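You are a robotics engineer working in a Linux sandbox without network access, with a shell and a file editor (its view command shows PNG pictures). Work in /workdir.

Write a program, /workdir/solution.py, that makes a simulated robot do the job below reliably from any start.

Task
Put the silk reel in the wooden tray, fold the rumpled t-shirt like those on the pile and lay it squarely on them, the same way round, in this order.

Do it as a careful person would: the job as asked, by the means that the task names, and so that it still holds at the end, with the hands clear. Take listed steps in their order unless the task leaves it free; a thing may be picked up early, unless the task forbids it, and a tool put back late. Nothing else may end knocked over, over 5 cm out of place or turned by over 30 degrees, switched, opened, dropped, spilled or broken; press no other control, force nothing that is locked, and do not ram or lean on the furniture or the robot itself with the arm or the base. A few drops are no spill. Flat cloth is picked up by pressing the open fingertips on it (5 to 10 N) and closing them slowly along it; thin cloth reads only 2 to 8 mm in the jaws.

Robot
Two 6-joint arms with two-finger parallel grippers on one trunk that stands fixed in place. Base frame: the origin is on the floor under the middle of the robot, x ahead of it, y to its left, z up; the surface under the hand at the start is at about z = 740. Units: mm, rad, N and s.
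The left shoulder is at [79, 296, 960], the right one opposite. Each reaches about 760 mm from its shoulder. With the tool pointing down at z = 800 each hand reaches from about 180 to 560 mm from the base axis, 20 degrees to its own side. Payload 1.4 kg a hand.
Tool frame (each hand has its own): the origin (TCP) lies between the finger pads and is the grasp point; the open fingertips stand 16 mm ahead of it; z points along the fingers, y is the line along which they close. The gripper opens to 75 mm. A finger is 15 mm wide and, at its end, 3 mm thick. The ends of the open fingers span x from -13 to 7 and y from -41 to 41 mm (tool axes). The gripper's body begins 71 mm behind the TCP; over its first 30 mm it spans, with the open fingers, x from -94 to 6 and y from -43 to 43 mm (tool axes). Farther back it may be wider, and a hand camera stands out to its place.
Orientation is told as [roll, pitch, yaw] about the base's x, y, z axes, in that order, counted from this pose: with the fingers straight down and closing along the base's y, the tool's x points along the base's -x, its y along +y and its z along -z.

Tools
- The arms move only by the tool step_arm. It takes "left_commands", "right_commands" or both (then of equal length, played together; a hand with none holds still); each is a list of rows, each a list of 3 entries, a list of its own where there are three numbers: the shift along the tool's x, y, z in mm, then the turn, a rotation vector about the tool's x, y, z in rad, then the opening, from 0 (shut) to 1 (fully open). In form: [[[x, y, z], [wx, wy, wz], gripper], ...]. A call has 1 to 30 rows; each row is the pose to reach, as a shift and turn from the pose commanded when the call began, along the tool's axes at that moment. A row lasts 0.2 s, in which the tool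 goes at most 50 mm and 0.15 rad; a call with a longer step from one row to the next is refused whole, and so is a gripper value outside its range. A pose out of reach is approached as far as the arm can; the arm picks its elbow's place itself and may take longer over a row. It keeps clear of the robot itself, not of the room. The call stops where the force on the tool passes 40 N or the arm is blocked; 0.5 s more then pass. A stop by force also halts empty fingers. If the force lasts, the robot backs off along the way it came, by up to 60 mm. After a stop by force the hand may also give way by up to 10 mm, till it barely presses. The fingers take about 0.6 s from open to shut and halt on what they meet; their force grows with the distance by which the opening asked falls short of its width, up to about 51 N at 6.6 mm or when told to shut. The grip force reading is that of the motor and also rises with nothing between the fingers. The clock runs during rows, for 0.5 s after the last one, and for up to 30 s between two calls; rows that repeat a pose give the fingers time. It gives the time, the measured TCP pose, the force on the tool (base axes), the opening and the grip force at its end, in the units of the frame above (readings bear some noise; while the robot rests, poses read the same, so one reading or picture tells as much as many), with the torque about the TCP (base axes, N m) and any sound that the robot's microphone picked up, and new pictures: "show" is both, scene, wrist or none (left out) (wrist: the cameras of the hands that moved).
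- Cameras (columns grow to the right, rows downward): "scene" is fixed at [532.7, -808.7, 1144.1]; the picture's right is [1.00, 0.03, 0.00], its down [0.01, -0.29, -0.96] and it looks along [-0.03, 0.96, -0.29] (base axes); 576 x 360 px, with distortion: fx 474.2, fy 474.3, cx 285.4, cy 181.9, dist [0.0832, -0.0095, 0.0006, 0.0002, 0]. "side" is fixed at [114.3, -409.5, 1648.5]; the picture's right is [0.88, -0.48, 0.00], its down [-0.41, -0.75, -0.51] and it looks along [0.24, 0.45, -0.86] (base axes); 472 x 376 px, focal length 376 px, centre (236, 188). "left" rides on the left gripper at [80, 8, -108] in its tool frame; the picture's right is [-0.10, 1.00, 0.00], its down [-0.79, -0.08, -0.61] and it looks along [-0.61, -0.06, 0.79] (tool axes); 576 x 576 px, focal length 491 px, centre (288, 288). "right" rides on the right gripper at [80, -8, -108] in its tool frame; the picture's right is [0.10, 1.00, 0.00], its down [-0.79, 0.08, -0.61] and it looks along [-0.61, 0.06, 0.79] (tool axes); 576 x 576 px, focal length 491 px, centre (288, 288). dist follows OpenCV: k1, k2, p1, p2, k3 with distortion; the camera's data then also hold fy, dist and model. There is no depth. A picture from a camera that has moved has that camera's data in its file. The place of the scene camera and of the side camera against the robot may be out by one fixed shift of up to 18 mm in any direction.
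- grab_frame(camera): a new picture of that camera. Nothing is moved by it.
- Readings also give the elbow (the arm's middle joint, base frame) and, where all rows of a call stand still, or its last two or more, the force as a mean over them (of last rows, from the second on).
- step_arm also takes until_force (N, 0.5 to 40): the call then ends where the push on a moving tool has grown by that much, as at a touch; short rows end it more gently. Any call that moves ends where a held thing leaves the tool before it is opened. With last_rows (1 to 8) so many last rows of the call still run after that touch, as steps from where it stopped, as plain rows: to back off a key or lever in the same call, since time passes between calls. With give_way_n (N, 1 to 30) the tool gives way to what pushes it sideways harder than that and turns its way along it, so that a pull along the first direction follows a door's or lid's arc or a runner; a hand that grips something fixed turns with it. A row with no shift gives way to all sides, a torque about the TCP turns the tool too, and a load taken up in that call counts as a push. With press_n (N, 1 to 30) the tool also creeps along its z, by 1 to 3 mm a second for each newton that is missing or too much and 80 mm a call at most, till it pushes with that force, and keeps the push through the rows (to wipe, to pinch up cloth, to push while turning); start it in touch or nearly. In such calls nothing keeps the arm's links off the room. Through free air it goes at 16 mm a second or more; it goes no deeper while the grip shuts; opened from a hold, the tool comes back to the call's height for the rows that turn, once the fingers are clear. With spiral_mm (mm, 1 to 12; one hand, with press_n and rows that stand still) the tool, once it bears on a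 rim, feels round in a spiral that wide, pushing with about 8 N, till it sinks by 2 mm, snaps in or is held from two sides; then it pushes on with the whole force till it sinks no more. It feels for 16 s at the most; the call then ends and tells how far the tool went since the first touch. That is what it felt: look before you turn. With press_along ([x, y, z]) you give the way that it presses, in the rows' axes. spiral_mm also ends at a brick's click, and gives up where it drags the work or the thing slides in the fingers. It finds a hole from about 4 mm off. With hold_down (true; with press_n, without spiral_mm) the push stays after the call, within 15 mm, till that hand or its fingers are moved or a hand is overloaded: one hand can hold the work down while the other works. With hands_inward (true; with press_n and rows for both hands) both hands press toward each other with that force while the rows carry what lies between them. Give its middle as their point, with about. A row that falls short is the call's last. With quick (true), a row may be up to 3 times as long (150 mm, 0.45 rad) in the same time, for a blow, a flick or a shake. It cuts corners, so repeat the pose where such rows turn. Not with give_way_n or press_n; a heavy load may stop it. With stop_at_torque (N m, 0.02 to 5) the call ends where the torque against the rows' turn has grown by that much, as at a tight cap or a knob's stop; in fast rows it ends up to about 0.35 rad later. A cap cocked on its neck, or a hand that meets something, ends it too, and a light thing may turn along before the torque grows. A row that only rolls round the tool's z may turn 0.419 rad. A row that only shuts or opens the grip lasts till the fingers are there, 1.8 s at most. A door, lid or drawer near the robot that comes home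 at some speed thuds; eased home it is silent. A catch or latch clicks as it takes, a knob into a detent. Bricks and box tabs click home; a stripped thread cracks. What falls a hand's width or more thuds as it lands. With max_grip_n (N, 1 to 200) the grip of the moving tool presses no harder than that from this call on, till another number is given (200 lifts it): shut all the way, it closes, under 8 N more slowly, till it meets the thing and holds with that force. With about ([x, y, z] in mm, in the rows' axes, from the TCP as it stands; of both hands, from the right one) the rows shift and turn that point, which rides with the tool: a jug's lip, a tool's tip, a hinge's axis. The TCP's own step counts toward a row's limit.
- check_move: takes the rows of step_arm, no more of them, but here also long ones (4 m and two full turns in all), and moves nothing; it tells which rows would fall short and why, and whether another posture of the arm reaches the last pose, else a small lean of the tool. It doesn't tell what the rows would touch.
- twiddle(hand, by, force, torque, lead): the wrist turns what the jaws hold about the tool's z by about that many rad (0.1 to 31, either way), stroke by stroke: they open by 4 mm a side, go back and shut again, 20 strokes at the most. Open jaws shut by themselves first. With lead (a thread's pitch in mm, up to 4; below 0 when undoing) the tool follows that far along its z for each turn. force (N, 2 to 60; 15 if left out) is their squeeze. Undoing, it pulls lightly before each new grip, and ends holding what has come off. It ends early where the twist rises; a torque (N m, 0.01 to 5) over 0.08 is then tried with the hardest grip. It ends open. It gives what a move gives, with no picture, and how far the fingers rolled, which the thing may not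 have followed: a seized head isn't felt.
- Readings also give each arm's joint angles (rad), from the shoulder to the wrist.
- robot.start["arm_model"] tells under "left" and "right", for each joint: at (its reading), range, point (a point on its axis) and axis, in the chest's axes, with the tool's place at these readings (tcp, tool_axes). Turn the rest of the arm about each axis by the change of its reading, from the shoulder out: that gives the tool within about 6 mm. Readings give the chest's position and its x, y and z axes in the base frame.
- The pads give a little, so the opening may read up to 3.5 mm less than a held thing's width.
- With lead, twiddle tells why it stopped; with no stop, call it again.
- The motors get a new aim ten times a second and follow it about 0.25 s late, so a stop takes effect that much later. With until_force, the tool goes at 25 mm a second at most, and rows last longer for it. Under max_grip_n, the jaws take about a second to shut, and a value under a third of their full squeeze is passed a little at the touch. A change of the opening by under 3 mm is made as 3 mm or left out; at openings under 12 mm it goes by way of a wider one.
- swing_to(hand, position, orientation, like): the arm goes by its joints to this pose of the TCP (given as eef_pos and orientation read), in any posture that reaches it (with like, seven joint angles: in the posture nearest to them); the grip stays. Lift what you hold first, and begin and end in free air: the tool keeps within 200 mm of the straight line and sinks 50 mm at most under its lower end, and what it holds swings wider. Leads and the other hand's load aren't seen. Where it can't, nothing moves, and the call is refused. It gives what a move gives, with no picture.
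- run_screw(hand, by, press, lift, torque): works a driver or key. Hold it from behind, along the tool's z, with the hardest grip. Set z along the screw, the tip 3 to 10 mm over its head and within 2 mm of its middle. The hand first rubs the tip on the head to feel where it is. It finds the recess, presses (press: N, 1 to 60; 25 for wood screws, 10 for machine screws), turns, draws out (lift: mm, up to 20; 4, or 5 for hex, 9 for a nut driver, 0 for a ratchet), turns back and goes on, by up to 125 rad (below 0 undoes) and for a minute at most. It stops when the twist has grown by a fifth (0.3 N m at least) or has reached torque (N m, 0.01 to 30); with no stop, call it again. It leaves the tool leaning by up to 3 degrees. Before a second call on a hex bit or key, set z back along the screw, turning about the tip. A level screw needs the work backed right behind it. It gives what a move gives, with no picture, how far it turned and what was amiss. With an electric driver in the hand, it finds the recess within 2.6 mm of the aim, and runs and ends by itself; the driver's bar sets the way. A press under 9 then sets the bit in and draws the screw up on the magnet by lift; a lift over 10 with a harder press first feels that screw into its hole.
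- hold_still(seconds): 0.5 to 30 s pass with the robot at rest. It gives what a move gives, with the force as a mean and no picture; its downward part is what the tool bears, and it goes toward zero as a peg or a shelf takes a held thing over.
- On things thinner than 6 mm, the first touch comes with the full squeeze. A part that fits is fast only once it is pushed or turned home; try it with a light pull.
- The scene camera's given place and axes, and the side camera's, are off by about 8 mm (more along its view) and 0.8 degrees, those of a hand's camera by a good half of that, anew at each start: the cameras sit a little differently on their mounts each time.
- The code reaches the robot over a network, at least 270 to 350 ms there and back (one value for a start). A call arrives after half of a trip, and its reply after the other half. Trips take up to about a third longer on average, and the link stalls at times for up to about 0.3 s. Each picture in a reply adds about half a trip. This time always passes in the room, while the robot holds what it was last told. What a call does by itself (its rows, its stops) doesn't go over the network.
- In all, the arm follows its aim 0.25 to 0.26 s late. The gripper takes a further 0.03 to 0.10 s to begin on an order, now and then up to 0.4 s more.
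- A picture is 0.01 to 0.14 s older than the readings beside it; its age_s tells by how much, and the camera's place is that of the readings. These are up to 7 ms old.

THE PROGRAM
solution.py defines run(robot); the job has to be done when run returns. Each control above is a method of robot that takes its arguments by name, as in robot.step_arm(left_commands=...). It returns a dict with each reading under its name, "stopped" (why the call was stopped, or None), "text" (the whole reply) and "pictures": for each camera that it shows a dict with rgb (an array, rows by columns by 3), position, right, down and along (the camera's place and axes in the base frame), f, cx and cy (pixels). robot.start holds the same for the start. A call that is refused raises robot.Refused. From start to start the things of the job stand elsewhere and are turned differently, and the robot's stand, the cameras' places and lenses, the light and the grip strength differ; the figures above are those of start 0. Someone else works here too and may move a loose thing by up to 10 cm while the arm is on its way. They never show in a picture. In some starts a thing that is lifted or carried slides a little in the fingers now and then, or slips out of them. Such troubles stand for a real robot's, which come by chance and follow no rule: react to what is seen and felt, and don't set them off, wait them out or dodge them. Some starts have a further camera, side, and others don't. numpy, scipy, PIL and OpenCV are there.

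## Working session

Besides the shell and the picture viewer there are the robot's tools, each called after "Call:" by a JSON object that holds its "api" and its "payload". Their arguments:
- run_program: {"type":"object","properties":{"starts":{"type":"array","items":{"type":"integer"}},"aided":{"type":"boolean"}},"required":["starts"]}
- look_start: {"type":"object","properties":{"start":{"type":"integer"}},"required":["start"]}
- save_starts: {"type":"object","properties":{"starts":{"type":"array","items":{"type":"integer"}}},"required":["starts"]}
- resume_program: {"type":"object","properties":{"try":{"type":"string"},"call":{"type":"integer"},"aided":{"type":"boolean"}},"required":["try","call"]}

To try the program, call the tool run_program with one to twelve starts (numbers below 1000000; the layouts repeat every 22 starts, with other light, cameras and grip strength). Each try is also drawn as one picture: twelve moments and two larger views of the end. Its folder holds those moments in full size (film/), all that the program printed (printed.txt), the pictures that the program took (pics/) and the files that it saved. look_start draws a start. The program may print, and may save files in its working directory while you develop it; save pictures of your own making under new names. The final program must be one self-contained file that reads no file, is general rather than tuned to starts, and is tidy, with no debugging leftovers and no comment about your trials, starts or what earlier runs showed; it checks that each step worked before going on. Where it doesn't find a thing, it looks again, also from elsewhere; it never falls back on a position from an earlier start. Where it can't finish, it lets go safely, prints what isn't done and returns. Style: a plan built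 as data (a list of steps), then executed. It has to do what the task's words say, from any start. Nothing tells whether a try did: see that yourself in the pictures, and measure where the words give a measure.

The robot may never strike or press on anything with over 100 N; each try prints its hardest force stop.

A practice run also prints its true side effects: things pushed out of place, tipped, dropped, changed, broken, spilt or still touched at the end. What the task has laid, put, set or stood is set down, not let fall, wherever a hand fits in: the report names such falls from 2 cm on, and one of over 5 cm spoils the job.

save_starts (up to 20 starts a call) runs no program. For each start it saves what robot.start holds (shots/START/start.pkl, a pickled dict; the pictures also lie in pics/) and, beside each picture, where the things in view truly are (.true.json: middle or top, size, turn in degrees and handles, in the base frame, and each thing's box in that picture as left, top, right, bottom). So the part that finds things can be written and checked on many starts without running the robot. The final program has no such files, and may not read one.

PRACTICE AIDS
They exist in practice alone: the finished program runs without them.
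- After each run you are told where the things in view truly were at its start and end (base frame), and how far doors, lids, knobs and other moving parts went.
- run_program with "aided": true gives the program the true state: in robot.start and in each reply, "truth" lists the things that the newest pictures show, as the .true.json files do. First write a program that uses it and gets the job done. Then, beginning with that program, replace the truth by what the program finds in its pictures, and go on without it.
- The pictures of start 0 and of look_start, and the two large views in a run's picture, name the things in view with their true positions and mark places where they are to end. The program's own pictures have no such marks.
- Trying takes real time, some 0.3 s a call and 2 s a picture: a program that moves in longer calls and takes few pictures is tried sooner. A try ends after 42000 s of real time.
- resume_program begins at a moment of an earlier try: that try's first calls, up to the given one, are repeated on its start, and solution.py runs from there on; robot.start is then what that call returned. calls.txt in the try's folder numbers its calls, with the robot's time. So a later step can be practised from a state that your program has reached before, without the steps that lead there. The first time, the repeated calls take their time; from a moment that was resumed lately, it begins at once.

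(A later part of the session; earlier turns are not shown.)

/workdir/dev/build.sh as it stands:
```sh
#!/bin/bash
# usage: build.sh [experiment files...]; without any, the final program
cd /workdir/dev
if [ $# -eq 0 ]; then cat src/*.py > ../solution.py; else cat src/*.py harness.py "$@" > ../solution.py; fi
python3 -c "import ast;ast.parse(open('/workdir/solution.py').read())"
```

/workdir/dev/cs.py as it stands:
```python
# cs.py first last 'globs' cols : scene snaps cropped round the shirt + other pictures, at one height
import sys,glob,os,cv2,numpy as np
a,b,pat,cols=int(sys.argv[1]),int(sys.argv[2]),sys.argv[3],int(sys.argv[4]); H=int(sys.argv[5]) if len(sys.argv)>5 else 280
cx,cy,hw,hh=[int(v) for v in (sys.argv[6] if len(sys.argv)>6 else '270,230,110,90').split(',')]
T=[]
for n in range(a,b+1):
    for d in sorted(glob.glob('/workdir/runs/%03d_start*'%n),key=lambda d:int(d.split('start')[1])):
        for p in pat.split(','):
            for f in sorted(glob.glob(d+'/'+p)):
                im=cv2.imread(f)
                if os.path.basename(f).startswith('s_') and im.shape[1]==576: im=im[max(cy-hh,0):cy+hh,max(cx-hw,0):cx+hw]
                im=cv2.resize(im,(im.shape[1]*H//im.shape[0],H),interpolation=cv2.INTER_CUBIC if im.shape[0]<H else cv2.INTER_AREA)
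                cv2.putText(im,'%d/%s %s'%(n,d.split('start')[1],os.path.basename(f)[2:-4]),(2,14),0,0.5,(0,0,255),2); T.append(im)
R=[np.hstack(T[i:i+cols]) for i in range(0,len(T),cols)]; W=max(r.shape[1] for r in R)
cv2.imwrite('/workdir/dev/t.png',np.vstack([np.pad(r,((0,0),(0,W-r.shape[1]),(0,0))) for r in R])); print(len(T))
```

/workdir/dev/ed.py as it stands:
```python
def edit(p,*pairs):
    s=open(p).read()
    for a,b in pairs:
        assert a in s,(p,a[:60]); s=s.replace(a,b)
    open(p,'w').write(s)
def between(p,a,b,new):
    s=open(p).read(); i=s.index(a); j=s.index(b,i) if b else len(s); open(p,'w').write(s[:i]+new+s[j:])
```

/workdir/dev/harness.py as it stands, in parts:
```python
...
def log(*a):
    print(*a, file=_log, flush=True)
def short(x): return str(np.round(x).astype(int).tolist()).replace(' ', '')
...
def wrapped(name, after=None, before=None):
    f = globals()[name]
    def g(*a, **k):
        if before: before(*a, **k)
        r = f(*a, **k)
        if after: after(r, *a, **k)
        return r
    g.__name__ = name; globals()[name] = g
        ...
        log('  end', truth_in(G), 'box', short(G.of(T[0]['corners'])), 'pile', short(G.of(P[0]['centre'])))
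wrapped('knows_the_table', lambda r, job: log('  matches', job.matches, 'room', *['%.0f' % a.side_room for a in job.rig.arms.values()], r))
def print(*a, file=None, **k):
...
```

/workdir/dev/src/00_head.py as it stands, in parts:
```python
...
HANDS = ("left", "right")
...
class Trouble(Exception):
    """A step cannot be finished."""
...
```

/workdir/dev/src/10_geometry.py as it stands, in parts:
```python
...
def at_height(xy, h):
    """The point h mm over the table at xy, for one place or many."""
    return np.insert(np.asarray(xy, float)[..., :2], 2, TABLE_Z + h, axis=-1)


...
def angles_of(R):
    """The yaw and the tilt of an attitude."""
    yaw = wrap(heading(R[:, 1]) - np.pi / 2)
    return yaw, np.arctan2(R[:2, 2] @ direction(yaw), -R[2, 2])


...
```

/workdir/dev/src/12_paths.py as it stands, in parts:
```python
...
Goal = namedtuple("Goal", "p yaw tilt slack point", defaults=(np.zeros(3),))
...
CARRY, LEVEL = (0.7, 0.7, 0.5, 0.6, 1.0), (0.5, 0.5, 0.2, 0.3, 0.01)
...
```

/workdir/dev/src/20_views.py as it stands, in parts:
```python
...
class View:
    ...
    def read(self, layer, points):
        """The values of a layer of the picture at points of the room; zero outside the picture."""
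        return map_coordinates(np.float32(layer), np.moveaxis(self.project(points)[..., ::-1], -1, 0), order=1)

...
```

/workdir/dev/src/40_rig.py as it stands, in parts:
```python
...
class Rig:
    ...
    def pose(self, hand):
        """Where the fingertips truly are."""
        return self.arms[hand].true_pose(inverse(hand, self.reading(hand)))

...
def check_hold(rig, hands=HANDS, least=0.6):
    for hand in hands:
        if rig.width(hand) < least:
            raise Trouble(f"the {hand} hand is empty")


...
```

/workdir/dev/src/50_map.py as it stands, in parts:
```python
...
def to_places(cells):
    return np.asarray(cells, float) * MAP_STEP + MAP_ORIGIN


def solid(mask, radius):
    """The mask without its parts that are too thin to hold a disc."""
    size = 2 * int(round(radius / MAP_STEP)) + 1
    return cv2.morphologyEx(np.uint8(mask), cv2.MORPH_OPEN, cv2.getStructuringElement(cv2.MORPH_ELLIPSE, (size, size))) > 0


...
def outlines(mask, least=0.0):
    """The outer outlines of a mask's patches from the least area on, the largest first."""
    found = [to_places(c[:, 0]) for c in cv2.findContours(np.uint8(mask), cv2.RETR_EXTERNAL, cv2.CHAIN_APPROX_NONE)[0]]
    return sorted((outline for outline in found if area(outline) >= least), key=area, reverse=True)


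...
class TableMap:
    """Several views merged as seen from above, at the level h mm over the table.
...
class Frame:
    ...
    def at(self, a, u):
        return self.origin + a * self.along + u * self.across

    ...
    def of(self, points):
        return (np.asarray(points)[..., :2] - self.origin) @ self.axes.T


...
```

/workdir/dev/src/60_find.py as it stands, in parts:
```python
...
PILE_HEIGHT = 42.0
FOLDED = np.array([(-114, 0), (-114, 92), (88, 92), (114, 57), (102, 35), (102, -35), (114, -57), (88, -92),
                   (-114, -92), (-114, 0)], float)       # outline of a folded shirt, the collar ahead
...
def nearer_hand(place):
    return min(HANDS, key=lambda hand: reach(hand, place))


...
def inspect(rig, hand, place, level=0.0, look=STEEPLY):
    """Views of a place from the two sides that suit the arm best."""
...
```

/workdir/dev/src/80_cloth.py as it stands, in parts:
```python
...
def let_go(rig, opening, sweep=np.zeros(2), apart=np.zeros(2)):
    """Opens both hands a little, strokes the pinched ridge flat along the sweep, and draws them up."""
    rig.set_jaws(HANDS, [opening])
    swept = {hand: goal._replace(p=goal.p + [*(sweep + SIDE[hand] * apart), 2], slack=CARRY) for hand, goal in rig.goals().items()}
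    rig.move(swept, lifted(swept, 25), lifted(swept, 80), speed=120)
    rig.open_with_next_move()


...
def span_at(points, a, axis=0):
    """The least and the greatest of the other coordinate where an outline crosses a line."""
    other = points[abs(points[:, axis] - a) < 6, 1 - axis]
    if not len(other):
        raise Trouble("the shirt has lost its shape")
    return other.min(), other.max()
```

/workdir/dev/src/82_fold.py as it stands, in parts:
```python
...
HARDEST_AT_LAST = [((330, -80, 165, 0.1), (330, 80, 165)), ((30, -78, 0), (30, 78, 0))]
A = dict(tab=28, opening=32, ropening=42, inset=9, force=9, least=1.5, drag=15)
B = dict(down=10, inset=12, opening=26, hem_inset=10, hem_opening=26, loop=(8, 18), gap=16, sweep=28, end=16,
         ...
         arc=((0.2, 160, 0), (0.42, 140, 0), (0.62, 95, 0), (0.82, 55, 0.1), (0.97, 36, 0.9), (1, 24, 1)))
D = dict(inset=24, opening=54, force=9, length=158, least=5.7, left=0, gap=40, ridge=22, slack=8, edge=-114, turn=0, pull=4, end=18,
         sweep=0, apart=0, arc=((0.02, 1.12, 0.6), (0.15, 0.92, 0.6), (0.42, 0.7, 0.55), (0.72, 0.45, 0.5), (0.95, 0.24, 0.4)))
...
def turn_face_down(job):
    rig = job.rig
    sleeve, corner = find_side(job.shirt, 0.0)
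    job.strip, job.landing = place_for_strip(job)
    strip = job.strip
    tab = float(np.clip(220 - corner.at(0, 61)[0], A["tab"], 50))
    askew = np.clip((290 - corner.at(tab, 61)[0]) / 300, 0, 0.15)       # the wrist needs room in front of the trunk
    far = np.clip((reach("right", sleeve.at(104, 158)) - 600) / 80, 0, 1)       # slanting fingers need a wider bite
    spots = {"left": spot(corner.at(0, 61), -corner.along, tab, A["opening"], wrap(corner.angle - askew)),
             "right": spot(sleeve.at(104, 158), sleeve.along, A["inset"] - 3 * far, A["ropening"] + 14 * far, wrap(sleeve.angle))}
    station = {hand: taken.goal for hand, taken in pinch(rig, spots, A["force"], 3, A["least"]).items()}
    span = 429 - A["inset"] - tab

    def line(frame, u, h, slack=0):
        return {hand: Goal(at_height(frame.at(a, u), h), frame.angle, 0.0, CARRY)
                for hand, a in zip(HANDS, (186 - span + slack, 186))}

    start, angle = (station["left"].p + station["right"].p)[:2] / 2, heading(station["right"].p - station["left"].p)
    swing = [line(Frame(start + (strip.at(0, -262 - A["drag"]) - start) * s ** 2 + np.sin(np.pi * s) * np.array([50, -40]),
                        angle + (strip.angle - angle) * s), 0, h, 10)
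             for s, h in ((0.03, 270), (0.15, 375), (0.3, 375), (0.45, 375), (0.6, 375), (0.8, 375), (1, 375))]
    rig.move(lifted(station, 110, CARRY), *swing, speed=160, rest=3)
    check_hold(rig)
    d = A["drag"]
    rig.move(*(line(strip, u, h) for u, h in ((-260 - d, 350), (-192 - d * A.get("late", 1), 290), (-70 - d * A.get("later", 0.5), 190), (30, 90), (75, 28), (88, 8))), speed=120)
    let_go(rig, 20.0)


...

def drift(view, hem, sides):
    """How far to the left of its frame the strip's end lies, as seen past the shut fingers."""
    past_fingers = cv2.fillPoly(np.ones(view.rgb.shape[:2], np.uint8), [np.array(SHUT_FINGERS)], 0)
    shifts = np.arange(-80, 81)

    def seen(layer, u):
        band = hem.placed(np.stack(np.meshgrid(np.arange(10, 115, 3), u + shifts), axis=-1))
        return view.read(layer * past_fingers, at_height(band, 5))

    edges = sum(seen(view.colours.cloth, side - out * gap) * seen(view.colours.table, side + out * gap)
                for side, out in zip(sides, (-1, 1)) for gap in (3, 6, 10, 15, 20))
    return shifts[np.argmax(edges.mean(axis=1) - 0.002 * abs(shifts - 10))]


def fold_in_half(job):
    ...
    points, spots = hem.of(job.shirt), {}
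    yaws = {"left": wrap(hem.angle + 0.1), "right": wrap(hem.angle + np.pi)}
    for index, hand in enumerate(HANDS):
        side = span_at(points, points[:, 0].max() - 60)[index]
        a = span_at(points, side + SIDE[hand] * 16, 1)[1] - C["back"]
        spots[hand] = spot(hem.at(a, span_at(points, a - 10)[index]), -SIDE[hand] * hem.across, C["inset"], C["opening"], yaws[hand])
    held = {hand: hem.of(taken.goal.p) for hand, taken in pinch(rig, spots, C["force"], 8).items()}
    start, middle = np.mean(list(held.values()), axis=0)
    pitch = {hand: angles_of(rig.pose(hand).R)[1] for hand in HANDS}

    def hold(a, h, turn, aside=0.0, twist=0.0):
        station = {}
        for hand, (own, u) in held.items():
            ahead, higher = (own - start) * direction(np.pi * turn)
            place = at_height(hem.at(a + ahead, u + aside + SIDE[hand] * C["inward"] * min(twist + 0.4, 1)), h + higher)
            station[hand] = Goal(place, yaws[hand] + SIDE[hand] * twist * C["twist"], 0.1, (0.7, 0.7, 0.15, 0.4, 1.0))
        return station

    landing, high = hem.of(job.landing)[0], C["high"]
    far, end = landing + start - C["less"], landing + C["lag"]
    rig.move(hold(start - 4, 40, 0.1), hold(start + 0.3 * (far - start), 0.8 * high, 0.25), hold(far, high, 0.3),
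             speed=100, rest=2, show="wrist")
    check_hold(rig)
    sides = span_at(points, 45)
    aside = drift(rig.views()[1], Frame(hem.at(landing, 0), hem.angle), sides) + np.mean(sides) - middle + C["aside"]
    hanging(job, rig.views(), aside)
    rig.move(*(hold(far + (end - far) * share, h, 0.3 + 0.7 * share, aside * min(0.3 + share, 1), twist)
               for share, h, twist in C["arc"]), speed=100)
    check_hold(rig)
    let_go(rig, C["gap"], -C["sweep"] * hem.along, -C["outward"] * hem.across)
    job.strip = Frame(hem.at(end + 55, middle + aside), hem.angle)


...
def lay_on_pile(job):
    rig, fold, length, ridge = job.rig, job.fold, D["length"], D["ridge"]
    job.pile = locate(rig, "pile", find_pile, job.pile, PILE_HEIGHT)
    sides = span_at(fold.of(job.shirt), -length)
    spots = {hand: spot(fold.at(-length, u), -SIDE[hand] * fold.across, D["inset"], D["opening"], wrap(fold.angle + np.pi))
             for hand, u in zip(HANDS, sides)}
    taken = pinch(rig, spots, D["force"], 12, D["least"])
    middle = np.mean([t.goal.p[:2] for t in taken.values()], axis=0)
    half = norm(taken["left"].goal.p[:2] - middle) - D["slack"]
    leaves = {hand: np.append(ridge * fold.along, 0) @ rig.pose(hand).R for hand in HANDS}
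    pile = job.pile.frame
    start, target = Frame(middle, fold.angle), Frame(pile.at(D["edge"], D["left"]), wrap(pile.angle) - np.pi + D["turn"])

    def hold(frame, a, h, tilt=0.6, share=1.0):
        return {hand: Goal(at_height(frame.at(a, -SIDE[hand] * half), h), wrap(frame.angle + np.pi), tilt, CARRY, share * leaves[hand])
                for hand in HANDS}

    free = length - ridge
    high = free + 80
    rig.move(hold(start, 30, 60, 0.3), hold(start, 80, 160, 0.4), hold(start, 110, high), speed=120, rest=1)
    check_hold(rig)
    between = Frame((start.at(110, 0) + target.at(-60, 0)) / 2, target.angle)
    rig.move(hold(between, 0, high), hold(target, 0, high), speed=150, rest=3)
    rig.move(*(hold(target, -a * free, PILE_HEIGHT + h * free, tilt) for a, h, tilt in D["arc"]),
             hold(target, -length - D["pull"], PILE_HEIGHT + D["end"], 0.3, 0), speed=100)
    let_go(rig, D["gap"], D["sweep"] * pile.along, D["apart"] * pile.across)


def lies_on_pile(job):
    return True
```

```bash
cd /workdir/dev; mkdir -p old/src5; cp src/* old/src5/; python3 - <<'E'
from ed import *
f='src/82_fold.py'
edit(f,
('''    span = 429 - A["inset"] - tab

    def line(frame, u, h, slack=0):
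        return {hand: Goal(at_height(frame.at(a, u), h), frame.angle, 0.0, CARRY)
                for hand, a in zip(HANDS, (186 - span + slack, 186))}
''','''    ends = np.array([A["inset"] + tab - 243, 186 + A["far"] * far])

    def line(frame, u, h, slack=0):
        return {hand: Goal(at_height(frame.at(a, u), h), frame.angle, 0.0, CARRY) for hand, a in zip(HANDS, ends + [slack, 0])}
'''),
('least=1.5, drag=15)','least=1.5, drag=15, far=26)'),
('''    shifts = np.arange(-80, 81)
''','''    shifts = np.arange(-25, 36)
'''),
('def drift(view, hem, sides):','def drift(view, hem, side):'),
('''    edges = sum(seen(view.colours.cloth, side - out * gap) * seen(view.colours.table, side + out * gap)
                for side, out in zip(sides, (-1, 1)) for gap in (3, 6, 10, 15, 20))
''','''    edges = sum(seen(view.colours.cloth, side + gap) * seen(view.colours.table, side - gap) for gap in (3, 6, 10, 15, 20))
'''),
('hem.angle), sides) + np.mean','hem.angle), sides[0]) + np.mean'),
('''    pitch = {hand: angles_of(rig.pose(hand).R)[1] for hand in HANDS}
''',''),
('inset=24, opening=54, force=9, length=158, least=5.7, left=0, gap=40, ridge=22, slack=8, edge=-114, turn=0, pull=4, end=18',
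 'inset=32, opening=70, force=9, length=156, least=5.7, left=0, gap=44, ridge=24, slack=12, edge=-127, turn=-0.05, pull=16, end=18'),
('''    let_go(rig, D["gap"]''','''    check_hold(rig)
    let_go(rig, D["gap"]'''),
('''def lies_on_pile(job):
    return True
''','''def overhang(job):
    """By how much the cloth on the pile reaches past the pile's edges."""
    pile, level = job.pile.frame, PILE_HEIGHT + 15
    seen = TableMap(inspect(job.rig, nearer_hand(pile.origin), pile.origin, level), level)
    cloth = to_places(np.argwhere(solid(seen.cloth, 4))[:, ::-1])
    return np.max(abs(pile.of(cloth)), axis=0) - FOLDED.max(axis=0)


def lies_on_pile(job):
    return overhang(job).max() < 25
'''))
edit('th.py',('drift(v,F,span_at(pts,45))','drift(v,F,span_at(pts,45)[0])'))
edit('harness.py',("wrapped('knows_the_table'","wrapped('overhang', lambda r, job: log('  overhang', short(r)))\nwrapped('knows_the_table'"))
s=open('x1.py').read().rsplit('PLANS = ',1)[0]+'PLANS = {None: ("SRABCD", "")}\n'; open('x1.py','w').write(s)
E
python3 th.py | cut -c1-90; ./build.sh x1.py; timeout 500 python3 fake.py 1 >/dev/null; tail -5 /tmp/dry_start1/log.txt | cut -c1-200
```

```text
083_start0 d -4 land 220 [-89.  91.] true [[227.0, 1.0], [226.0, 1.0]] later [[-8.0, -14.0
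083_start1 d -3 land 239 [-102.   96.] true [[235.0, 3.0], [239.0, 5.0]] later [[-3.0, -8.
083_start2 d 3 land 223 [-94.  92.] true [[226.0, 13.0], [228.0, 12.0]] later [[-9.0, -4.0
083_start3 d 9 land 228 [-89.  92.] true [[244.0, 23.0], [248.0, 24.0]] later [[-12.0, -12
083_start5 d 3 land 221 [-89.  89.] true [[217.0, 12.0], [218.0, 12.0]] later [[-4.0, -4.0
083_start9 d 5 land 224 [-89.  90.] true [[224.0, 14.0], [228.0, 15.0]] later [[-2.0, -1.0
083_start11 d -5 land 234 [-94.  98.] true [[239.0, -0.0], [237.0, -0.0]] later [[-2.0, -1
083_start13 d 9 land 196 [-95.  95.] true [[194.0, 15.0], [197.0, 15.0]] later [[-1.0, -1.
083_start15 d 6 land 227 [-89.  90.] true [[223.0, 9.0], [225.0, 10.0]] later [[-4.0, -6.0
083_start17 d 10 land 229 [-86.  85.] true [[240.0, 21.0], [237.0, 23.0]] later [[-2.0, 2.
083_start19 d -6 land 226 [-92.  93.] true [[228.0, 2.0], [226.0, 2.0]] later [[-2.0, -2.0
083_start20 d -2 land 200 [-89.  91.] true [[197.0, 3.0], [197.0, 5.0]] later [[-5.0, -8.0
#244 step_arm real 0 t 0.0 w 75.0 75.0  
#245 grab_frame real 0 t None w None None  
  end sides [225,367,289,321] top 54 TRUE [[-57,551],[-136,308],[135,191],[60,623],[217,444]] box [[48,626],[-136,308],[125,183],[226,488]] pile [0,0]
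  FAILED
#246 grab_frame real 0 t None w None None  
```

```bash
cd /workdir/dev; python3 - <<'E'
from ed import *
edit('src/82_fold.py',('''    cloth = to_places(np.argwhere(solid(seen.cloth, 4))[:, ::-1])
    return np.max(abs(pile.of(cloth)), axis=0) - FOLDED.max(axis=0)
''','''    found = outlines(solid(seen.cloth, 4), 15000)
    if not found:
        raise Trouble("the pile is not to be seen")
    return np.max(abs(pile.of(found[0])), axis=0) - FOLDED.max(axis=0)
'''))
E
./build.sh x1.py; timeout 500 python3 fake.py 9 >/dev/null; tail -5 /tmp/dry_start9/log.txt | cut -c1-200
```

```text
#167 step_arm real 0 t 0.0 w 75.0 75.0  
#169 step_arm real 0 t 0.0 w 75.0 75.0  
#170 grab_frame real 0 t None w None None  
  end sides [225,367,290,321] top 54 TRUE [[-48,538],[-171,314],[74,149],[80,587],[202,382]] box [[69,592],[-171,314],[63,143],[219,424]] pile [0,0]
#STATE D 170
```

Call:
{"api": "run_program", "payload": {"starts": [22,23,24,25,30,33,35,39,41,43,163,170], "aided": true}}

```text
start 22: the program ran to its end; ended at 342 s after 183 calls; force stops 0; side effects: none; picture: runs/084_start22/film.png
truly, at the start (base frame, mm): silk reel middle [666.0, -145.0, 761.0], turned -50.0 degrees; wooden tray top [285.0, 405.0, 744.0], turned -107.0 degrees; rumpled t-shirt middle [372.0, 119.0, 748.0], its own corners (two of the hem, then the upper outer ends) [[300.0, 270.0, 742.0], [173.0, 49.0, 742.0], [415.0, -121.0, 743.0], [429.0, 317.0, 741.0]], the middle of its top edge [547.0, 110.0, 742.0], 67% lying open; folded yellow t-shirt middle [338.0, -267.0, 771.0], turned -89.0 degrees; folded yellow t-shirt middle [349.0, -274.0, 750.0], turned -91.0 degrees; wooden tray middle [285.0, 405.0, 750.0], turned -107.0 degrees; neck disc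 middle [319.0, -555.0, 744.0], turned -90.0 degrees
truly, at the end (base frame, mm): silk reel middle [285.0, 409.0, 766.0], turned 59.0 degrees; wooden tray top [285.0, 405.0, 744.0], turned -107.0 degrees; rumpled t-shirt middle [326.0, -279.0, 798.0], its own corners (two of the hem, then the upper outer ends) [[427.0, -232.0, 791.0], [399.0, -317.0, 789.0], [371.0, -241.0, 795.0], [279.0, -245.0, 788.0]], the middle of its top edge [437.0, -254.0, 784.0], 27% lying open; wooden tray middle [285.0, 405.0, 750.0], turned -107.0 degrees; folded yellow t-shirt middle [338.0, -267.0, 771.0], turned -89.0 degrees; folded yellow t-shirt middle [349.0, -274.0, 750.0], turned -91.0 degrees

start 23: the program ran to its end; ended at 339 s after 171 calls; force stops 0; side effects: none; picture: runs/084_start23/film.png
truly, at the start (base frame, mm): silk reel middle [574.0, -149.0, 761.0], turned 67.0 degrees; wooden tray top [288.0, 479.0, 744.0], turned -112.0 degrees; rumpled t-shirt middle [382.0, 200.0, 748.0], its own corners (two of the hem, then the upper outer ends) [[281.0, 334.0, 742.0], [202.0, 91.0, 742.0], [473.0, -26.0, 743.0], [398.0, 406.0, 741.0]], the middle of its top edge [555.0, 227.0, 742.0], 67% lying open; folded yellow t-shirt middle [338.0, -217.0, 771.0], turned -89.0 degrees; neck disc middle [319.0, -505.0, 744.0], turned -90.0 degrees; folded yellow t-shirt middle [349.0, -224.0, 750.0], turned -91.0 degrees; shoulder piece middle [222.0, -505.0, 753.0], turned -77.0 degrees; wooden tray middle [288.0, 479.0, 750.0], turned -112.0 degrees; form slice middle [318.0, -622.0, 753.0], turned -95.0 degrees; bun foot middle [221.0, -622.0, 754.0], turned -78.0 degrees; form slice middle [418.0, -622.0, 753.0], turned -97.0 degrees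; form slice middle [223.0, -745.0, 753.0], turned -81.0 degrees; hem plate middle [417.0, -745.0, 751.0], turned -84.0 degrees
truly, at the end (base frame, mm): silk reel middle [284.0, 481.0, 766.0], turned -178.0 degrees; wooden tray top [288.0, 479.0, 744.0], turned -112.0 degrees; rumpled t-shirt middle [336.0, -223.0, 797.0], its own corners (two of the hem, then the upper outer ends) [[404.0, -189.0, 791.0], [364.0, -244.0, 794.0], [397.0, -189.0, 799.0], [380.0, -233.0, 792.0]], the middle of its top edge [426.0, -205.0, 783.0], 27% lying open; folded yellow t-shirt middle [338.0, -217.0, 771.0], turned -89.0 degrees; wooden tray middle [288.0, 479.0, 750.0], turned -112.0 degrees; folded yellow t-shirt middle [349.0, -224.0, 750.0], turned -91.0 degrees; shoulder piece middle [222.0, -505.0, 753.0], turned -77.0 degrees; neck disc middle [319.0, -505.0, 744.0], turned -90.0 degrees

start 24: the program ran to its end; ended at 360 s after 184 calls; force stops 0; side effects: none; picture: runs/084_start24/film.png
truly, at the start (base frame, mm): silk reel middle [514.0, -280.0, 761.0], turned -87.0 degrees; wooden tray top [375.0, 512.0, 744.0], turned -126.0 degrees; rumpled t-shirt middle [383.0, 158.0, 748.0], its own corners (two of the hem, then the upper outer ends) [[304.0, 306.0, 742.0], [188.0, 79.0, 742.0], [438.0, -79.0, 743.0], [431.0, 359.0, 741.0]], the middle of its top edge [559.0, 158.0, 742.0], 67% lying open; folded yellow t-shirt middle [338.0, -267.0, 771.0], turned -89.0 degrees; folded yellow t-shirt middle [349.0, -274.0, 750.0], turned -91.0 degrees; neck disc middle [319.0, -555.0, 744.0], turned -90.0 degrees; shoulder piece middle [222.0, -555.0, 753.0], turned -77.0 degrees; wooden tray middle [375.0, 512.0, 750.0], turned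 -126.0 degrees
truly, at the end (base frame, mm): silk reel middle [386.0, 515.0, 766.0], turned 17.0 degrees; wooden tray top [375.0, 512.0, 744.0], turned -126.0 degrees; rumpled t-shirt middle [316.0, -282.0, 800.0], its own corners (two of the hem, then the upper outer ends) [[416.0, -249.0, 791.0], [383.0, -312.0, 792.0], [357.0, -246.0, 801.0], [262.0, -241.0, 790.0]], the middle of its top edge [423.0, -243.0, 794.0], 23% lying open; folded yellow t-shirt middle [338.0, -267.0, 771.0], turned -89.0 degrees; wooden tray middle [375.0, 512.0, 750.0], turned -126.0 degrees; folded yellow t-shirt middle [349.0, -274.0, 750.0], turned -91.0 degrees; shoulder piece middle [222.0, -555.0, 753.0], turned -77.0 degrees; neck disc middle [319.0, -555.0, 744.0], turned -90.0 degrees

start 25: the program ran to its end; ended at 348 s after 176 calls; force stops 0; side effects: none; picture: runs/084_start25/film.png
truly, at the start (base frame, mm): silk reel middle [546.0, -187.0, 761.0], turned -90.0 degrees; wooden tray top [260.0, 352.0, 744.0], turned -127.0 degrees; rumpled t-shirt middle [408.0, 34.0, 748.0], its own corners (two of the hem, then the upper outer ends) [[295.0, 159.0, 742.0], [238.0, -90.0, 742.0], [519.0, -182.0, 743.0], [405.0, 241.0, 741.0]], the middle of its top edge [578.0, 77.0, 742.0], 67% lying open; folded yellow t-shirt middle [338.0, -367.0, 771.0], turned -89.0 degrees; folded yellow t-shirt middle [349.0, -374.0, 750.0], turned -91.0 degrees; wooden tray middle [260.0, 352.0, 750.0], turned -127.0 degrees
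truly, at the end (base frame, mm): silk reel middle [254.0, 354.0, 766.0], turned 49.0 degrees; wooden tray top [260.0, 352.0, 744.0], turned -127.0 degrees; rumpled t-shirt middle [332.0, -374.0, 797.0], its own corners (two of the hem, then the upper outer ends) [[409.0, -333.0, 789.0], [389.0, -403.0, 788.0], [370.0, -340.0, 808.0], [362.0, -381.0, 788.0]], the middle of its top edge [443.0, -348.0, 783.0], 27% lying open; wooden tray middle [260.0, 352.0, 750.0], turned -127.0 degrees; folded yellow t-shirt middle [338.0, -367.0, 771.0], turned -89.0 degrees; folded yellow t-shirt middle [349.0, -374.0, 750.0], turned -91.0 degrees

start 30: the program ran to its end; ended at 343 s after 181 calls; force stops 0; side effects: none; picture: runs/084_start30/film.png
truly, at the start (base frame, mm): silk reel middle [541.0, -316.0, 761.0], turned -96.0 degrees; wooden tray top [375.0, 476.0, 744.0], turned -111.0 degrees; rumpled t-shirt middle [399.0, 170.0, 748.0], its own corners (two of the hem, then the upper outer ends) [[303.0, 308.0, 742.0], [214.0, 69.0, 742.0], [479.0, -59.0, 742.0], [424.0, 375.0, 741.0]], the middle of its top edge [573.0, 189.0, 742.0], 67% lying open; neck disc middle [319.0, -505.0, 744.0], turned -90.0 degrees; shoulder piece middle [222.0, -505.0, 753.0], turned -77.0 degrees; folded yellow t-shirt middle [338.0, -217.0, 771.0], turned -89.0 degrees; folded yellow t-shirt middle [349.0, -224.0, 750.0], turned -91.0 degrees; form slice middle [418.0, -622.0, 753.0], turned -97.0 degrees; wooden tray middle [375.0, 476.0, 750.0], turned -111.0 degrees
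truly, at the end (base frame, mm): silk reel middle [385.0, 482.0, 766.0], turned -7.0 degrees; wooden tray top [375.0, 476.0, 744.0], turned -111.0 degrees; rumpled t-shirt middle [328.0, -229.0, 798.0], its own corners (two of the hem, then the upper outer ends) [[410.0, -185.0, 793.0], [365.0, -254.0, 788.0], [377.0, -195.0, 799.0], [315.0, -222.0, 786.0]], the middle of its top edge [432.0, -217.0, 786.0], 26% lying open; folded yellow t-shirt middle [338.0, -217.0, 771.0], turned -89.0 degrees; wooden tray middle [375.0, 476.0, 750.0], turned -111.0 degrees; folded yellow t-shirt middle [349.0, -224.0, 750.0], turned -91.0 degrees; shoulder piece middle [222.0, -505.0, 753.0], turned -77.0 degrees

start 33: the program ran to its end; ended at 317 s after 164 calls; force stops 0; side effects: none; picture: runs/084_start33/film.png
truly, at the start (base frame, mm): silk reel middle [650.0, 27.0, 761.0], turned -135.0 degrees; wooden tray top [365.0, 481.0, 744.0], turned -117.0 degrees; rumpled t-shirt middle [396.0, 198.0, 748.0], its own corners (two of the hem, then the upper outer ends) [[297.0, 333.0, 742.0], [215.0, 91.0, 742.0], [484.0, -29.0, 743.0], [415.0, 403.0, 742.0]], the middle of its top edge [570.0, 223.0, 742.0], 67% lying open; folded yellow t-shirt middle [338.0, -217.0, 771.0], turned -89.0 degrees; wooden tray middle [365.0, 481.0, 750.0], turned -117.0 degrees; folded yellow t-shirt middle [349.0, -224.0, 750.0], turned -91.0 degrees; neck disc middle [319.0, -505.0, 744.0], turned -90.0 degrees
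truly, at the end (base frame, mm): silk reel middle [373.0, 488.0, 766.0], turned -79.0 degrees; wooden tray top [365.0, 481.0, 744.0], turned -117.0 degrees; rumpled t-shirt middle [336.0, -231.0, 798.0], its own corners (two of the hem, then the upper outer ends) [[427.0, -194.0, 796.0], [399.0, -251.0, 788.0], [390.0, -210.0, 802.0], [326.0, -254.0, 796.0]], the middle of its top edge [440.0, -194.0, 791.0], 25% lying open; folded yellow t-shirt middle [338.0, -217.0, 771.0], turned -89.0 degrees; wooden tray middle [365.0, 481.0, 750.0], turned -117.0 degrees; folded yellow t-shirt middle [349.0, -224.0, 750.0], turned -91.0 degrees

start 35: the program ran to its end; ended at 300 s after 160 calls; force stops 0; side effects: none; picture: runs/084_start35/film.png
truly, at the start (base frame, mm): silk reel middle [580.0, -335.0, 761.0], turned -115.0 degrees; wooden tray top [361.0, 220.0, 744.0], turned -62.0 degrees; rumpled t-shirt middle [443.0, -45.0, 748.0], its own corners (two of the hem, then the upper outer ends) [[372.0, 107.0, 742.0], [244.0, -115.0, 742.0], [485.0, -285.0, 743.0], [501.0, 153.0, 741.0]], the middle of its top edge [618.0, -55.0, 742.0], 68% lying open; folded yellow t-shirt middle [388.0, -467.0, 771.0], turned -89.0 degrees; folded yellow t-shirt middle [399.0, -474.0, 750.0], turned -91.0 degrees; wooden tray middle [361.0, 220.0, 750.0], turned -62.0 degrees
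truly, at the end (base frame, mm): silk reel middle [364.0, 222.0, 766.0], turned -49.0 degrees; wooden tray top [361.0, 220.0, 744.0], turned -62.0 degrees; rumpled t-shirt middle [371.0, -468.0, 798.0], its own corners (two of the hem, then the upper outer ends) [[429.0, -412.0, 797.0], [441.0, -485.0, 788.0], [398.0, -416.0, 811.0], [397.0, -458.0, 786.0]], the middle of its top edge [483.0, -438.0, 783.0], 27% lying open; folded yellow t-shirt middle [388.0, -467.0, 771.0], turned -89.0 degrees; folded yellow t-shirt middle [399.0, -474.0, 750.0], turned -91.0 degrees; wooden tray middle [361.0, 220.0, 750.0], turned -62.0 degrees

start 39: the program ran to its end; ended at 335 s after 177 calls; force stops 0; side effects: none; picture: runs/084_start39/film.png
truly, at the start (base frame, mm): silk reel middle [583.0, -304.0, 761.0], turned -170.0 degrees; wooden tray top [341.0, 375.0, 744.0], turned -100.0 degrees; rumpled t-shirt middle [459.0, 52.0, 748.0], its own corners (two of the hem, then the upper outer ends) [[404.0, 210.0, 742.0], [254.0, 4.0, 742.0], [476.0, -191.0, 743.0], [538.0, 243.0, 741.0]], the middle of its top edge [632.0, 24.0, 742.0], 67% lying open; folded yellow t-shirt middle [388.0, -367.0, 771.0], turned -89.0 degrees; folded yellow t-shirt middle [399.0, -374.0, 750.0], turned -91.0 degrees; shoulder piece middle [272.0, -655.0, 753.0], turned -77.0 degrees; wooden tray middle [341.0, 375.0, 750.0], turned -100.0 degrees; neck disc middle [369.0, -655.0, 744.0], turned -90.0 degrees
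truly, at the end (base frame, mm): silk reel middle [353.0, 378.0, 766.0], turned -91.0 degrees; wooden tray top [341.0, 375.0, 744.0], turned -100.0 degrees; rumpled t-shirt middle [371.0, -377.0, 797.0], its own corners (two of the hem, then the upper outer ends) [[449.0, -328.0, 791.0], [460.0, -400.0, 788.0], [392.0, -337.0, 817.0], [405.0, -385.0, 786.0]], the middle of its top edge [471.0, -349.0, 783.0], 26% lying open; wooden tray middle [341.0, 375.0, 750.0], turned -100.0 degrees; folded yellow t-shirt middle [388.0, -367.0, 771.0], turned -89.0 degrees; folded yellow t-shirt middle [399.0, -374.0, 750.0], turned -91.0 degrees

start 41: the program ran to its end; ended at 507 s after 287 calls; force stops 0; side effects: none; picture: runs/084_start41/film.png
truly, at the start (base frame, mm): silk reel middle [572.0, -228.0, 761.0], turned -115.0 degrees; wooden tray top [401.0, 534.0, 744.0], turned -55.0 degrees; rumpled t-shirt middle [431.0, 155.0, 748.0], its own corners (two of the hem, then the upper outer ends) [[353.0, 304.0, 742.0], [236.0, 77.0, 742.0], [484.0, -82.0, 743.0], [480.0, 356.0, 741.0]], the middle of its top edge [607.0, 154.0, 742.0], 67% lying open; shoulder piece middle [272.0, -505.0, 753.0], turned -77.0 degrees; neck disc middle [369.0, -505.0, 744.0], turned -90.0 degrees; folded yellow t-shirt middle [388.0, -217.0, 771.0], turned -89.0 degrees; folded yellow t-shirt middle [399.0, -224.0, 750.0], turned -91.0 degrees; wooden tray middle [401.0, 534.0, 750.0], turned -55.0 degrees; form slice middle [468.0, -622.0, 753.0], turned -97.0 degrees
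truly, at the end (base frame, mm): silk reel middle [405.0, 540.0, 766.0], turned -27.0 degrees; wooden tray top [401.0, 534.0, 744.0], turned -55.0 degrees; rumpled t-shirt middle [382.0, -230.0, 797.0], its own corners (two of the hem, then the upper outer ends) [[461.0, -187.0, 792.0], [442.0, -255.0, 789.0], [436.0, -195.0, 800.0], [393.0, -233.0, 794.0]], the middle of its top edge [491.0, -204.0, 783.0], 27% lying open; folded yellow t-shirt middle [388.0, -217.0, 771.0], turned -89.0 degrees; folded yellow t-shirt middle [399.0, -224.0, 750.0], turned -91.0 degrees; wooden tray middle [401.0, 534.0, 750.0], turned -55.0 degrees; shoulder piece middle [272.0, -505.0, 753.0], turned -77.0 degrees

start 43: the program ran to its end; ended at 527 s after 291 calls; force stops 0; side effects: none; picture: runs/084_start43/film.png
truly, at the start (base frame, mm): silk reel middle [589.0, -356.0, 761.0], turned 42.0 degrees; wooden tray top [424.0, 320.0, 744.0], turned -117.0 degrees; rumpled t-shirt middle [491.0, -80.0, 748.0], its own corners (two of the hem, then the upper outer ends) [[390.0, 54.0, 742.0], [310.0, -188.0, 742.0], [581.0, -306.0, 743.0], [508.0, 126.0, 741.0]], the middle of its top edge [665.0, -54.0, 742.0], 67% lying open; folded yellow t-shirt middle [388.0, -467.0, 771.0], turned -89.0 degrees; folded yellow t-shirt middle [399.0, -474.0, 750.0], turned -91.0 degrees; wooden tray middle [424.0, 320.0, 750.0], turned -117.0 degrees; shoulder piece middle [272.0, -755.0, 753.0], turned -77.0 degrees; neck disc middle [369.0, -755.0, 744.0], turned -90.0 degrees; bun foot middle [271.0, -872.0, 754.0], turned -78.0 degrees
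truly, at the end (base frame, mm): silk reel middle [427.0, 323.0, 766.0], turned 132.0 degrees; wooden tray top [424.0, 320.0, 744.0], turned -117.0 degrees; rumpled t-shirt middle [382.0, -445.0, 797.0], its own corners (two of the hem, then the upper outer ends) [[456.0, -447.0, 791.0], [444.0, -483.0, 785.0], [416.0, -407.0, 814.0], [412.0, -461.0, 788.0]], the middle of its top edge [474.0, -441.0, 783.0], 25% lying open; folded yellow t-shirt middle [388.0, -467.0, 771.0], turned -89.0 degrees; wooden tray middle [424.0, 320.0, 750.0], turned -117.0 degrees; folded yellow t-shirt middle [399.0, -474.0, 750.0], turned -91.0 degrees; shoulder piece middle [272.0, -755.0, 753.0], turned -77.0 degrees

start 163: the program ran to its end; ended at 489 s after 269 calls; force stops 0; side effects: none; picture: runs/084_start163/film.png
truly, at the start (base frame, mm): silk reel middle [542.0, -431.0, 761.0], turned -139.0 degrees; wooden tray top [340.0, 280.0, 744.0], turned -100.0 degrees; rumpled t-shirt middle [365.0, -30.0, 748.0], its own corners (two of the hem, then the upper outer ends) [[290.0, 121.0, 742.0], [167.0, -103.0, 742.0], [412.0, -268.0, 743.0], [418.0, 170.0, 741.0]], the middle of its top edge [540.0, -35.0, 742.0], 67% lying open; folded yellow t-shirt middle [338.0, -417.0, 771.0], turned -89.0 degrees; folded yellow t-shirt middle [349.0, -424.0, 750.0], turned -91.0 degrees; shoulder piece middle [222.0, -705.0, 753.0], turned -77.0 degrees; wooden tray middle [340.0, 280.0, 750.0], turned -100.0 degrees; neck disc middle [319.0, -705.0, 744.0], turned -90.0 degrees
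truly, at the end (base frame, mm): silk reel middle [336.0, 290.0, 766.0], turned -55.0 degrees; wooden tray top [340.0, 281.0, 744.0], turned -100.0 degrees; rumpled t-shirt middle [331.0, -422.0, 798.0], its own corners (two of the hem, then the upper outer ends) [[414.0, -388.0, 794.0], [405.0, -453.0, 788.0], [368.0, -391.0, 807.0], [368.0, -433.0, 787.0]], the middle of its top edge [440.0, -404.0, 783.0], 26% lying open; wooden tray middle [340.0, 281.0, 750.0], turned -100.0 degrees; folded yellow t-shirt middle [338.0, -417.0, 771.0], turned -89.0 degrees; folded yellow t-shirt middle [349.0, -424.0, 750.0], turned -91.0 degrees; shoulder piece middle [222.0, -705.0, 753.0], turned -77.0 degrees; neck disc middle [319.0, -705.0, 744.0], turned -90.0 degrees

start 170: the program ran to its end; ended at 319 s after 179 calls; force stops 0; side effects: none; picture: runs/084_start170/film.png
truly, at the start (base frame, mm): silk reel middle [577.0, -325.0, 761.0], turned -42.0 degrees; wooden tray top [349.0, 303.0, 744.0], turned -107.0 degrees; rumpled t-shirt middle [424.0, -47.0, 748.0], its own corners (two of the hem, then the upper outer ends) [[344.0, 101.0, 742.0], [229.0, -127.0, 742.0], [480.0, -284.0, 743.0], [471.0, 154.0, 741.0]], the middle of its top edge [599.0, -46.0, 742.0], 67% lying open; folded yellow t-shirt middle [338.0, -417.0, 771.0], turned -89.0 degrees; folded yellow t-shirt middle [349.0, -424.0, 750.0], turned -91.0 degrees; wooden tray middle [349.0, 303.0, 750.0], turned -107.0 degrees
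truly, at the end (base frame, mm): silk reel middle [343.0, 303.0, 766.0], turned 37.0 degrees; wooden tray top [349.0, 303.0, 744.0], turned -107.0 degrees; rumpled t-shirt middle [329.0, -428.0, 797.0], its own corners (two of the hem, then the upper outer ends) [[403.0, -413.0, 792.0], [398.0, -456.0, 787.0], [356.0, -394.0, 806.0], [359.0, -441.0, 787.0]], the middle of its top edge [430.0, -409.0, 785.0], 26% lying open; wooden tray middle [349.0, 303.0, 750.0], turned -107.0 degrees; folded yellow t-shirt middle [338.0, -417.0, 771.0], turned -89.0 degrees; folded yellow t-shirt middle [349.0, -424.0, 750.0], turned -91.0 degrees
```

```bash
cd /workdir/dev; for s in 22 23 24 25 30 33 35 39 41 43 163 170; do echo == $s; awk '/^D t/,0' ../runs/084_start$s/log.txt | grep -E 'SAYS|FAILED|pinch|overh|down| end ' | awk '!s[$0]++' | cut -c1-170; done; python3 cs.py 84 84 'o_999*' 4 400
```

```text
== 22
  pinch l-0 r+0 l off[18,-7,0] ang[63,-14,-4] w8.0 r off[-17,10,2] ang[63,33,4] w8.0
  down l off[-4,-9,4] ang[1,27,-17] w7.0 r off[-2,8,-1] ang[-1,23,7] w7.7
  overhang [-1,20]
  end sides [174,179,187,190] top 98 TRUE [[89,35],[61,-50],[33,26],[-59,22],[99,13]] box [[78,80],[-101,74],[-93,-113],[96,-93]] pile [0,0]
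== 23
  pinch l-0 r+2 l off[20,-12,2] ang[56,-4,-5] w9.5 r off[-8,12,5] ang[56,39,2] w7.6
  down l off[-7,-12,5] ang[5,26,-17] w8.7 r off[0,9,0] ang[0,23,9] w7.0
  overhang [10,22]
  end sides [168,207,203,176] top 95 TRUE [[66,28],[26,-27],[59,28],[42,-16],[88,12]] box [[111,89],[-96,87],[-92,-116],[79,-76]] pile [0,0]
== 24
  pinch l-10 r-2 l off[23,-6,1] ang[72,-19,-5] w8.2 r off[-21,11,-2] ang[65,35,5] w9.5
  down l off[-3,-4,3] ang[3,27,-22] w7.5 r off[-3,8,0] ang[-2,22,15] w8.8
  overhang [3,24]
  end sides [155,173,186,188] top 96 TRUE [[78,18],[45,-45],[19,21],[-76,26],[85,24]] box [[65,76],[-108,66],[-89,-119],[94,-76]] pile [0,0]
== 25
  pinch l-6 r+6 l off[18,-7,2] ang[67,-16,-4] w6.8 r off[-8,12,6] ang[54,36,3] w8.4
  down l off[-8,-5,6] ang[1,43,-38] w6.5 r off[-4,6,-2] ang[1,24,1] w8.0
  overhang [5,14]
  end sides [169,199,197,211] top 86 TRUE [[71,34],[51,-36],[32,27],[24,-14],[105,19]] box [[107,90],[-92,85],[-97,-112],[111,-79]] pile [0,0]
== 30
  pinch l-6 r+2 l off[25,-6,-1] ang[77,-12,-6] w10.9 r off[-20,12,1] ang[68,40,5] w9.2
  down l off[-3,-11,7] ang[1,28,-19] w10.0 r off[-2,10,-1] ang[-3,22,11] w8.7
  overhang [-2,21]
  end sides [165,190,187,196] top 94 TRUE [[72,32],[27,-37],[39,22],[-23,-5],[94,0]] box [[92,79],[-98,74],[-96,-113],[98,-86]] pile [0,0]
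== 33
  pinch l+2 r-4 l off[20,-9,2] ang[68,-19,-5] w8.2 r off[-14,11,3] ang[62,39,4] w8.9
  down l off[-3,-10,5] ang[3,26,-21] w7.4 r off[0,8,0] ang[-2,23,13] w8.4
  overhang [0,21]
  end sides [165,190,187,190] top 88 TRUE [[89,23],[61,-34],[52,7],[-12,-37],[102,23]] box [[97,75],[-93,71],[-85,-116],[103,-90]] pile [0,0]
== 35
  pinch l-2 r-2 l off[16,-8,-2] ang[66,-20,-5] w8.6 r off[-12,14,-1] ang[39,26,4] w8.6
  down l off[-32,14,5] ang[25,44,-78] w7.3 r off[-5,26,-5] ang[3,23,5] w8.2
  overhang [11,24]
  end sides [149,193,197,205] top 91 TRUE [[41,55],[53,-18],[10,51],[9,9],[95,29]] box [[65,96],[-126,72],[-77,-119],[114,-45]] pile [0,0]
== 39
  pinch l-4 r-0 l off[21,-8,1] ang[62,-16,-5] w8.5 r off[-11,11,2] ang[49,29,3] w8.2
  down l off[-8,-5,3] ang[1,49,-44] w7.8 r off[-2,10,-2] ang[1,24,2] w7.5
  overhang [8,23]
  end sides [168,180,195,199] top 90 TRUE [[61,39],[72,-33],[4,30],[17,-18],[83,18]] box [[67,93],[-112,74],[-91,-120],[102,-71]] pile [0,0]
== 41
  pinch l-4 r+0 l off[19,-8,2] ang[64,-13,-5] w7.7 r off[-13,16,2] ang[61,42,3] w8.7
  down l off[-3,-9,6] ang[5,29,-18] w7.3 r off[-1,8,-1] ang[-4,24,10] w8.3
  overhang [-2,26]
  SAYS Did not manage to lay it on the pile.
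  SAYS Could not lay it on the pile: the shirt is not to be seen.
  end sides [188,192,187,188] top 86 TRUE [[73,30],[54,-38],[48,22],[5,-16],[103,13]] box [[87,95],[-103,67],[-87,-119],[99,-93]] pile [0,0]
  FAILED
== 43
  pinch l+4 r-4 l off[19,-8,4] ang[64,-17,-5] w8.4 r off[-7,17,5] ang[53,38,2] w8.7
  down l off[-34,27,14] ang[-112,77,69] w7.1 r off[-18,37,-4] ang[-4,15,7] w7.8
  overhang [5,34]
  SAYS Did not manage to lay it on the pile.
  SAYS Could not lay it on the pile: the shirt is not to be seen.
  end sides [182,181,194,173] top 87 TRUE [[68,20],[56,-16],[28,60],[24,6],[86,26]] box [[-74,119],[-109,-59],[85,-69],[107,103]] pile [0,0]
  FAILED
== 163
  pinch l-2 r+0 l off[20,-13,3] ang[50,-14,-5] w9.0 r off[-12,13,3] ang[47,22,3] w9.3
  down l off[-14,-8,4] ang[1,50,-53] w8.0 r off[-4,13,-3] ang[2,24,3] w8.6
  SAYS Could not lay it on the pile: right hand out of reach, approached as far as the arm can.
  SAYS Could not lay it on the pile: the shirt is not to be seen.
  end sides [187,165,195,197] top 92 TRUE [[76,29],[67,-36],[30,26],[30,-16],[102,13]] box [[73,104],[-91,89],[-93,-106],[102,-81]] pile [0,0]
  FAILED
== 170
  pinch l+2 r-8 l off[16,-8,-1] ang[63,-20,-4] w8.7 r off[-11,16,0] ang[31,21,4] w9.9
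  down l off[-11,-4,4] ang[1,49,-52] w8.4 r off[-1,7,-1] ang[1,25,1] w9.1
  overhang [-3,10]
  end sides [167,190,185,200] top 89 TRUE [[65,4],[60,-39],[18,23],[21,-24],[92,8]] box [[88,85],[-102,72],[-90,-113],[107,-81]] pile [0,0]
12
```

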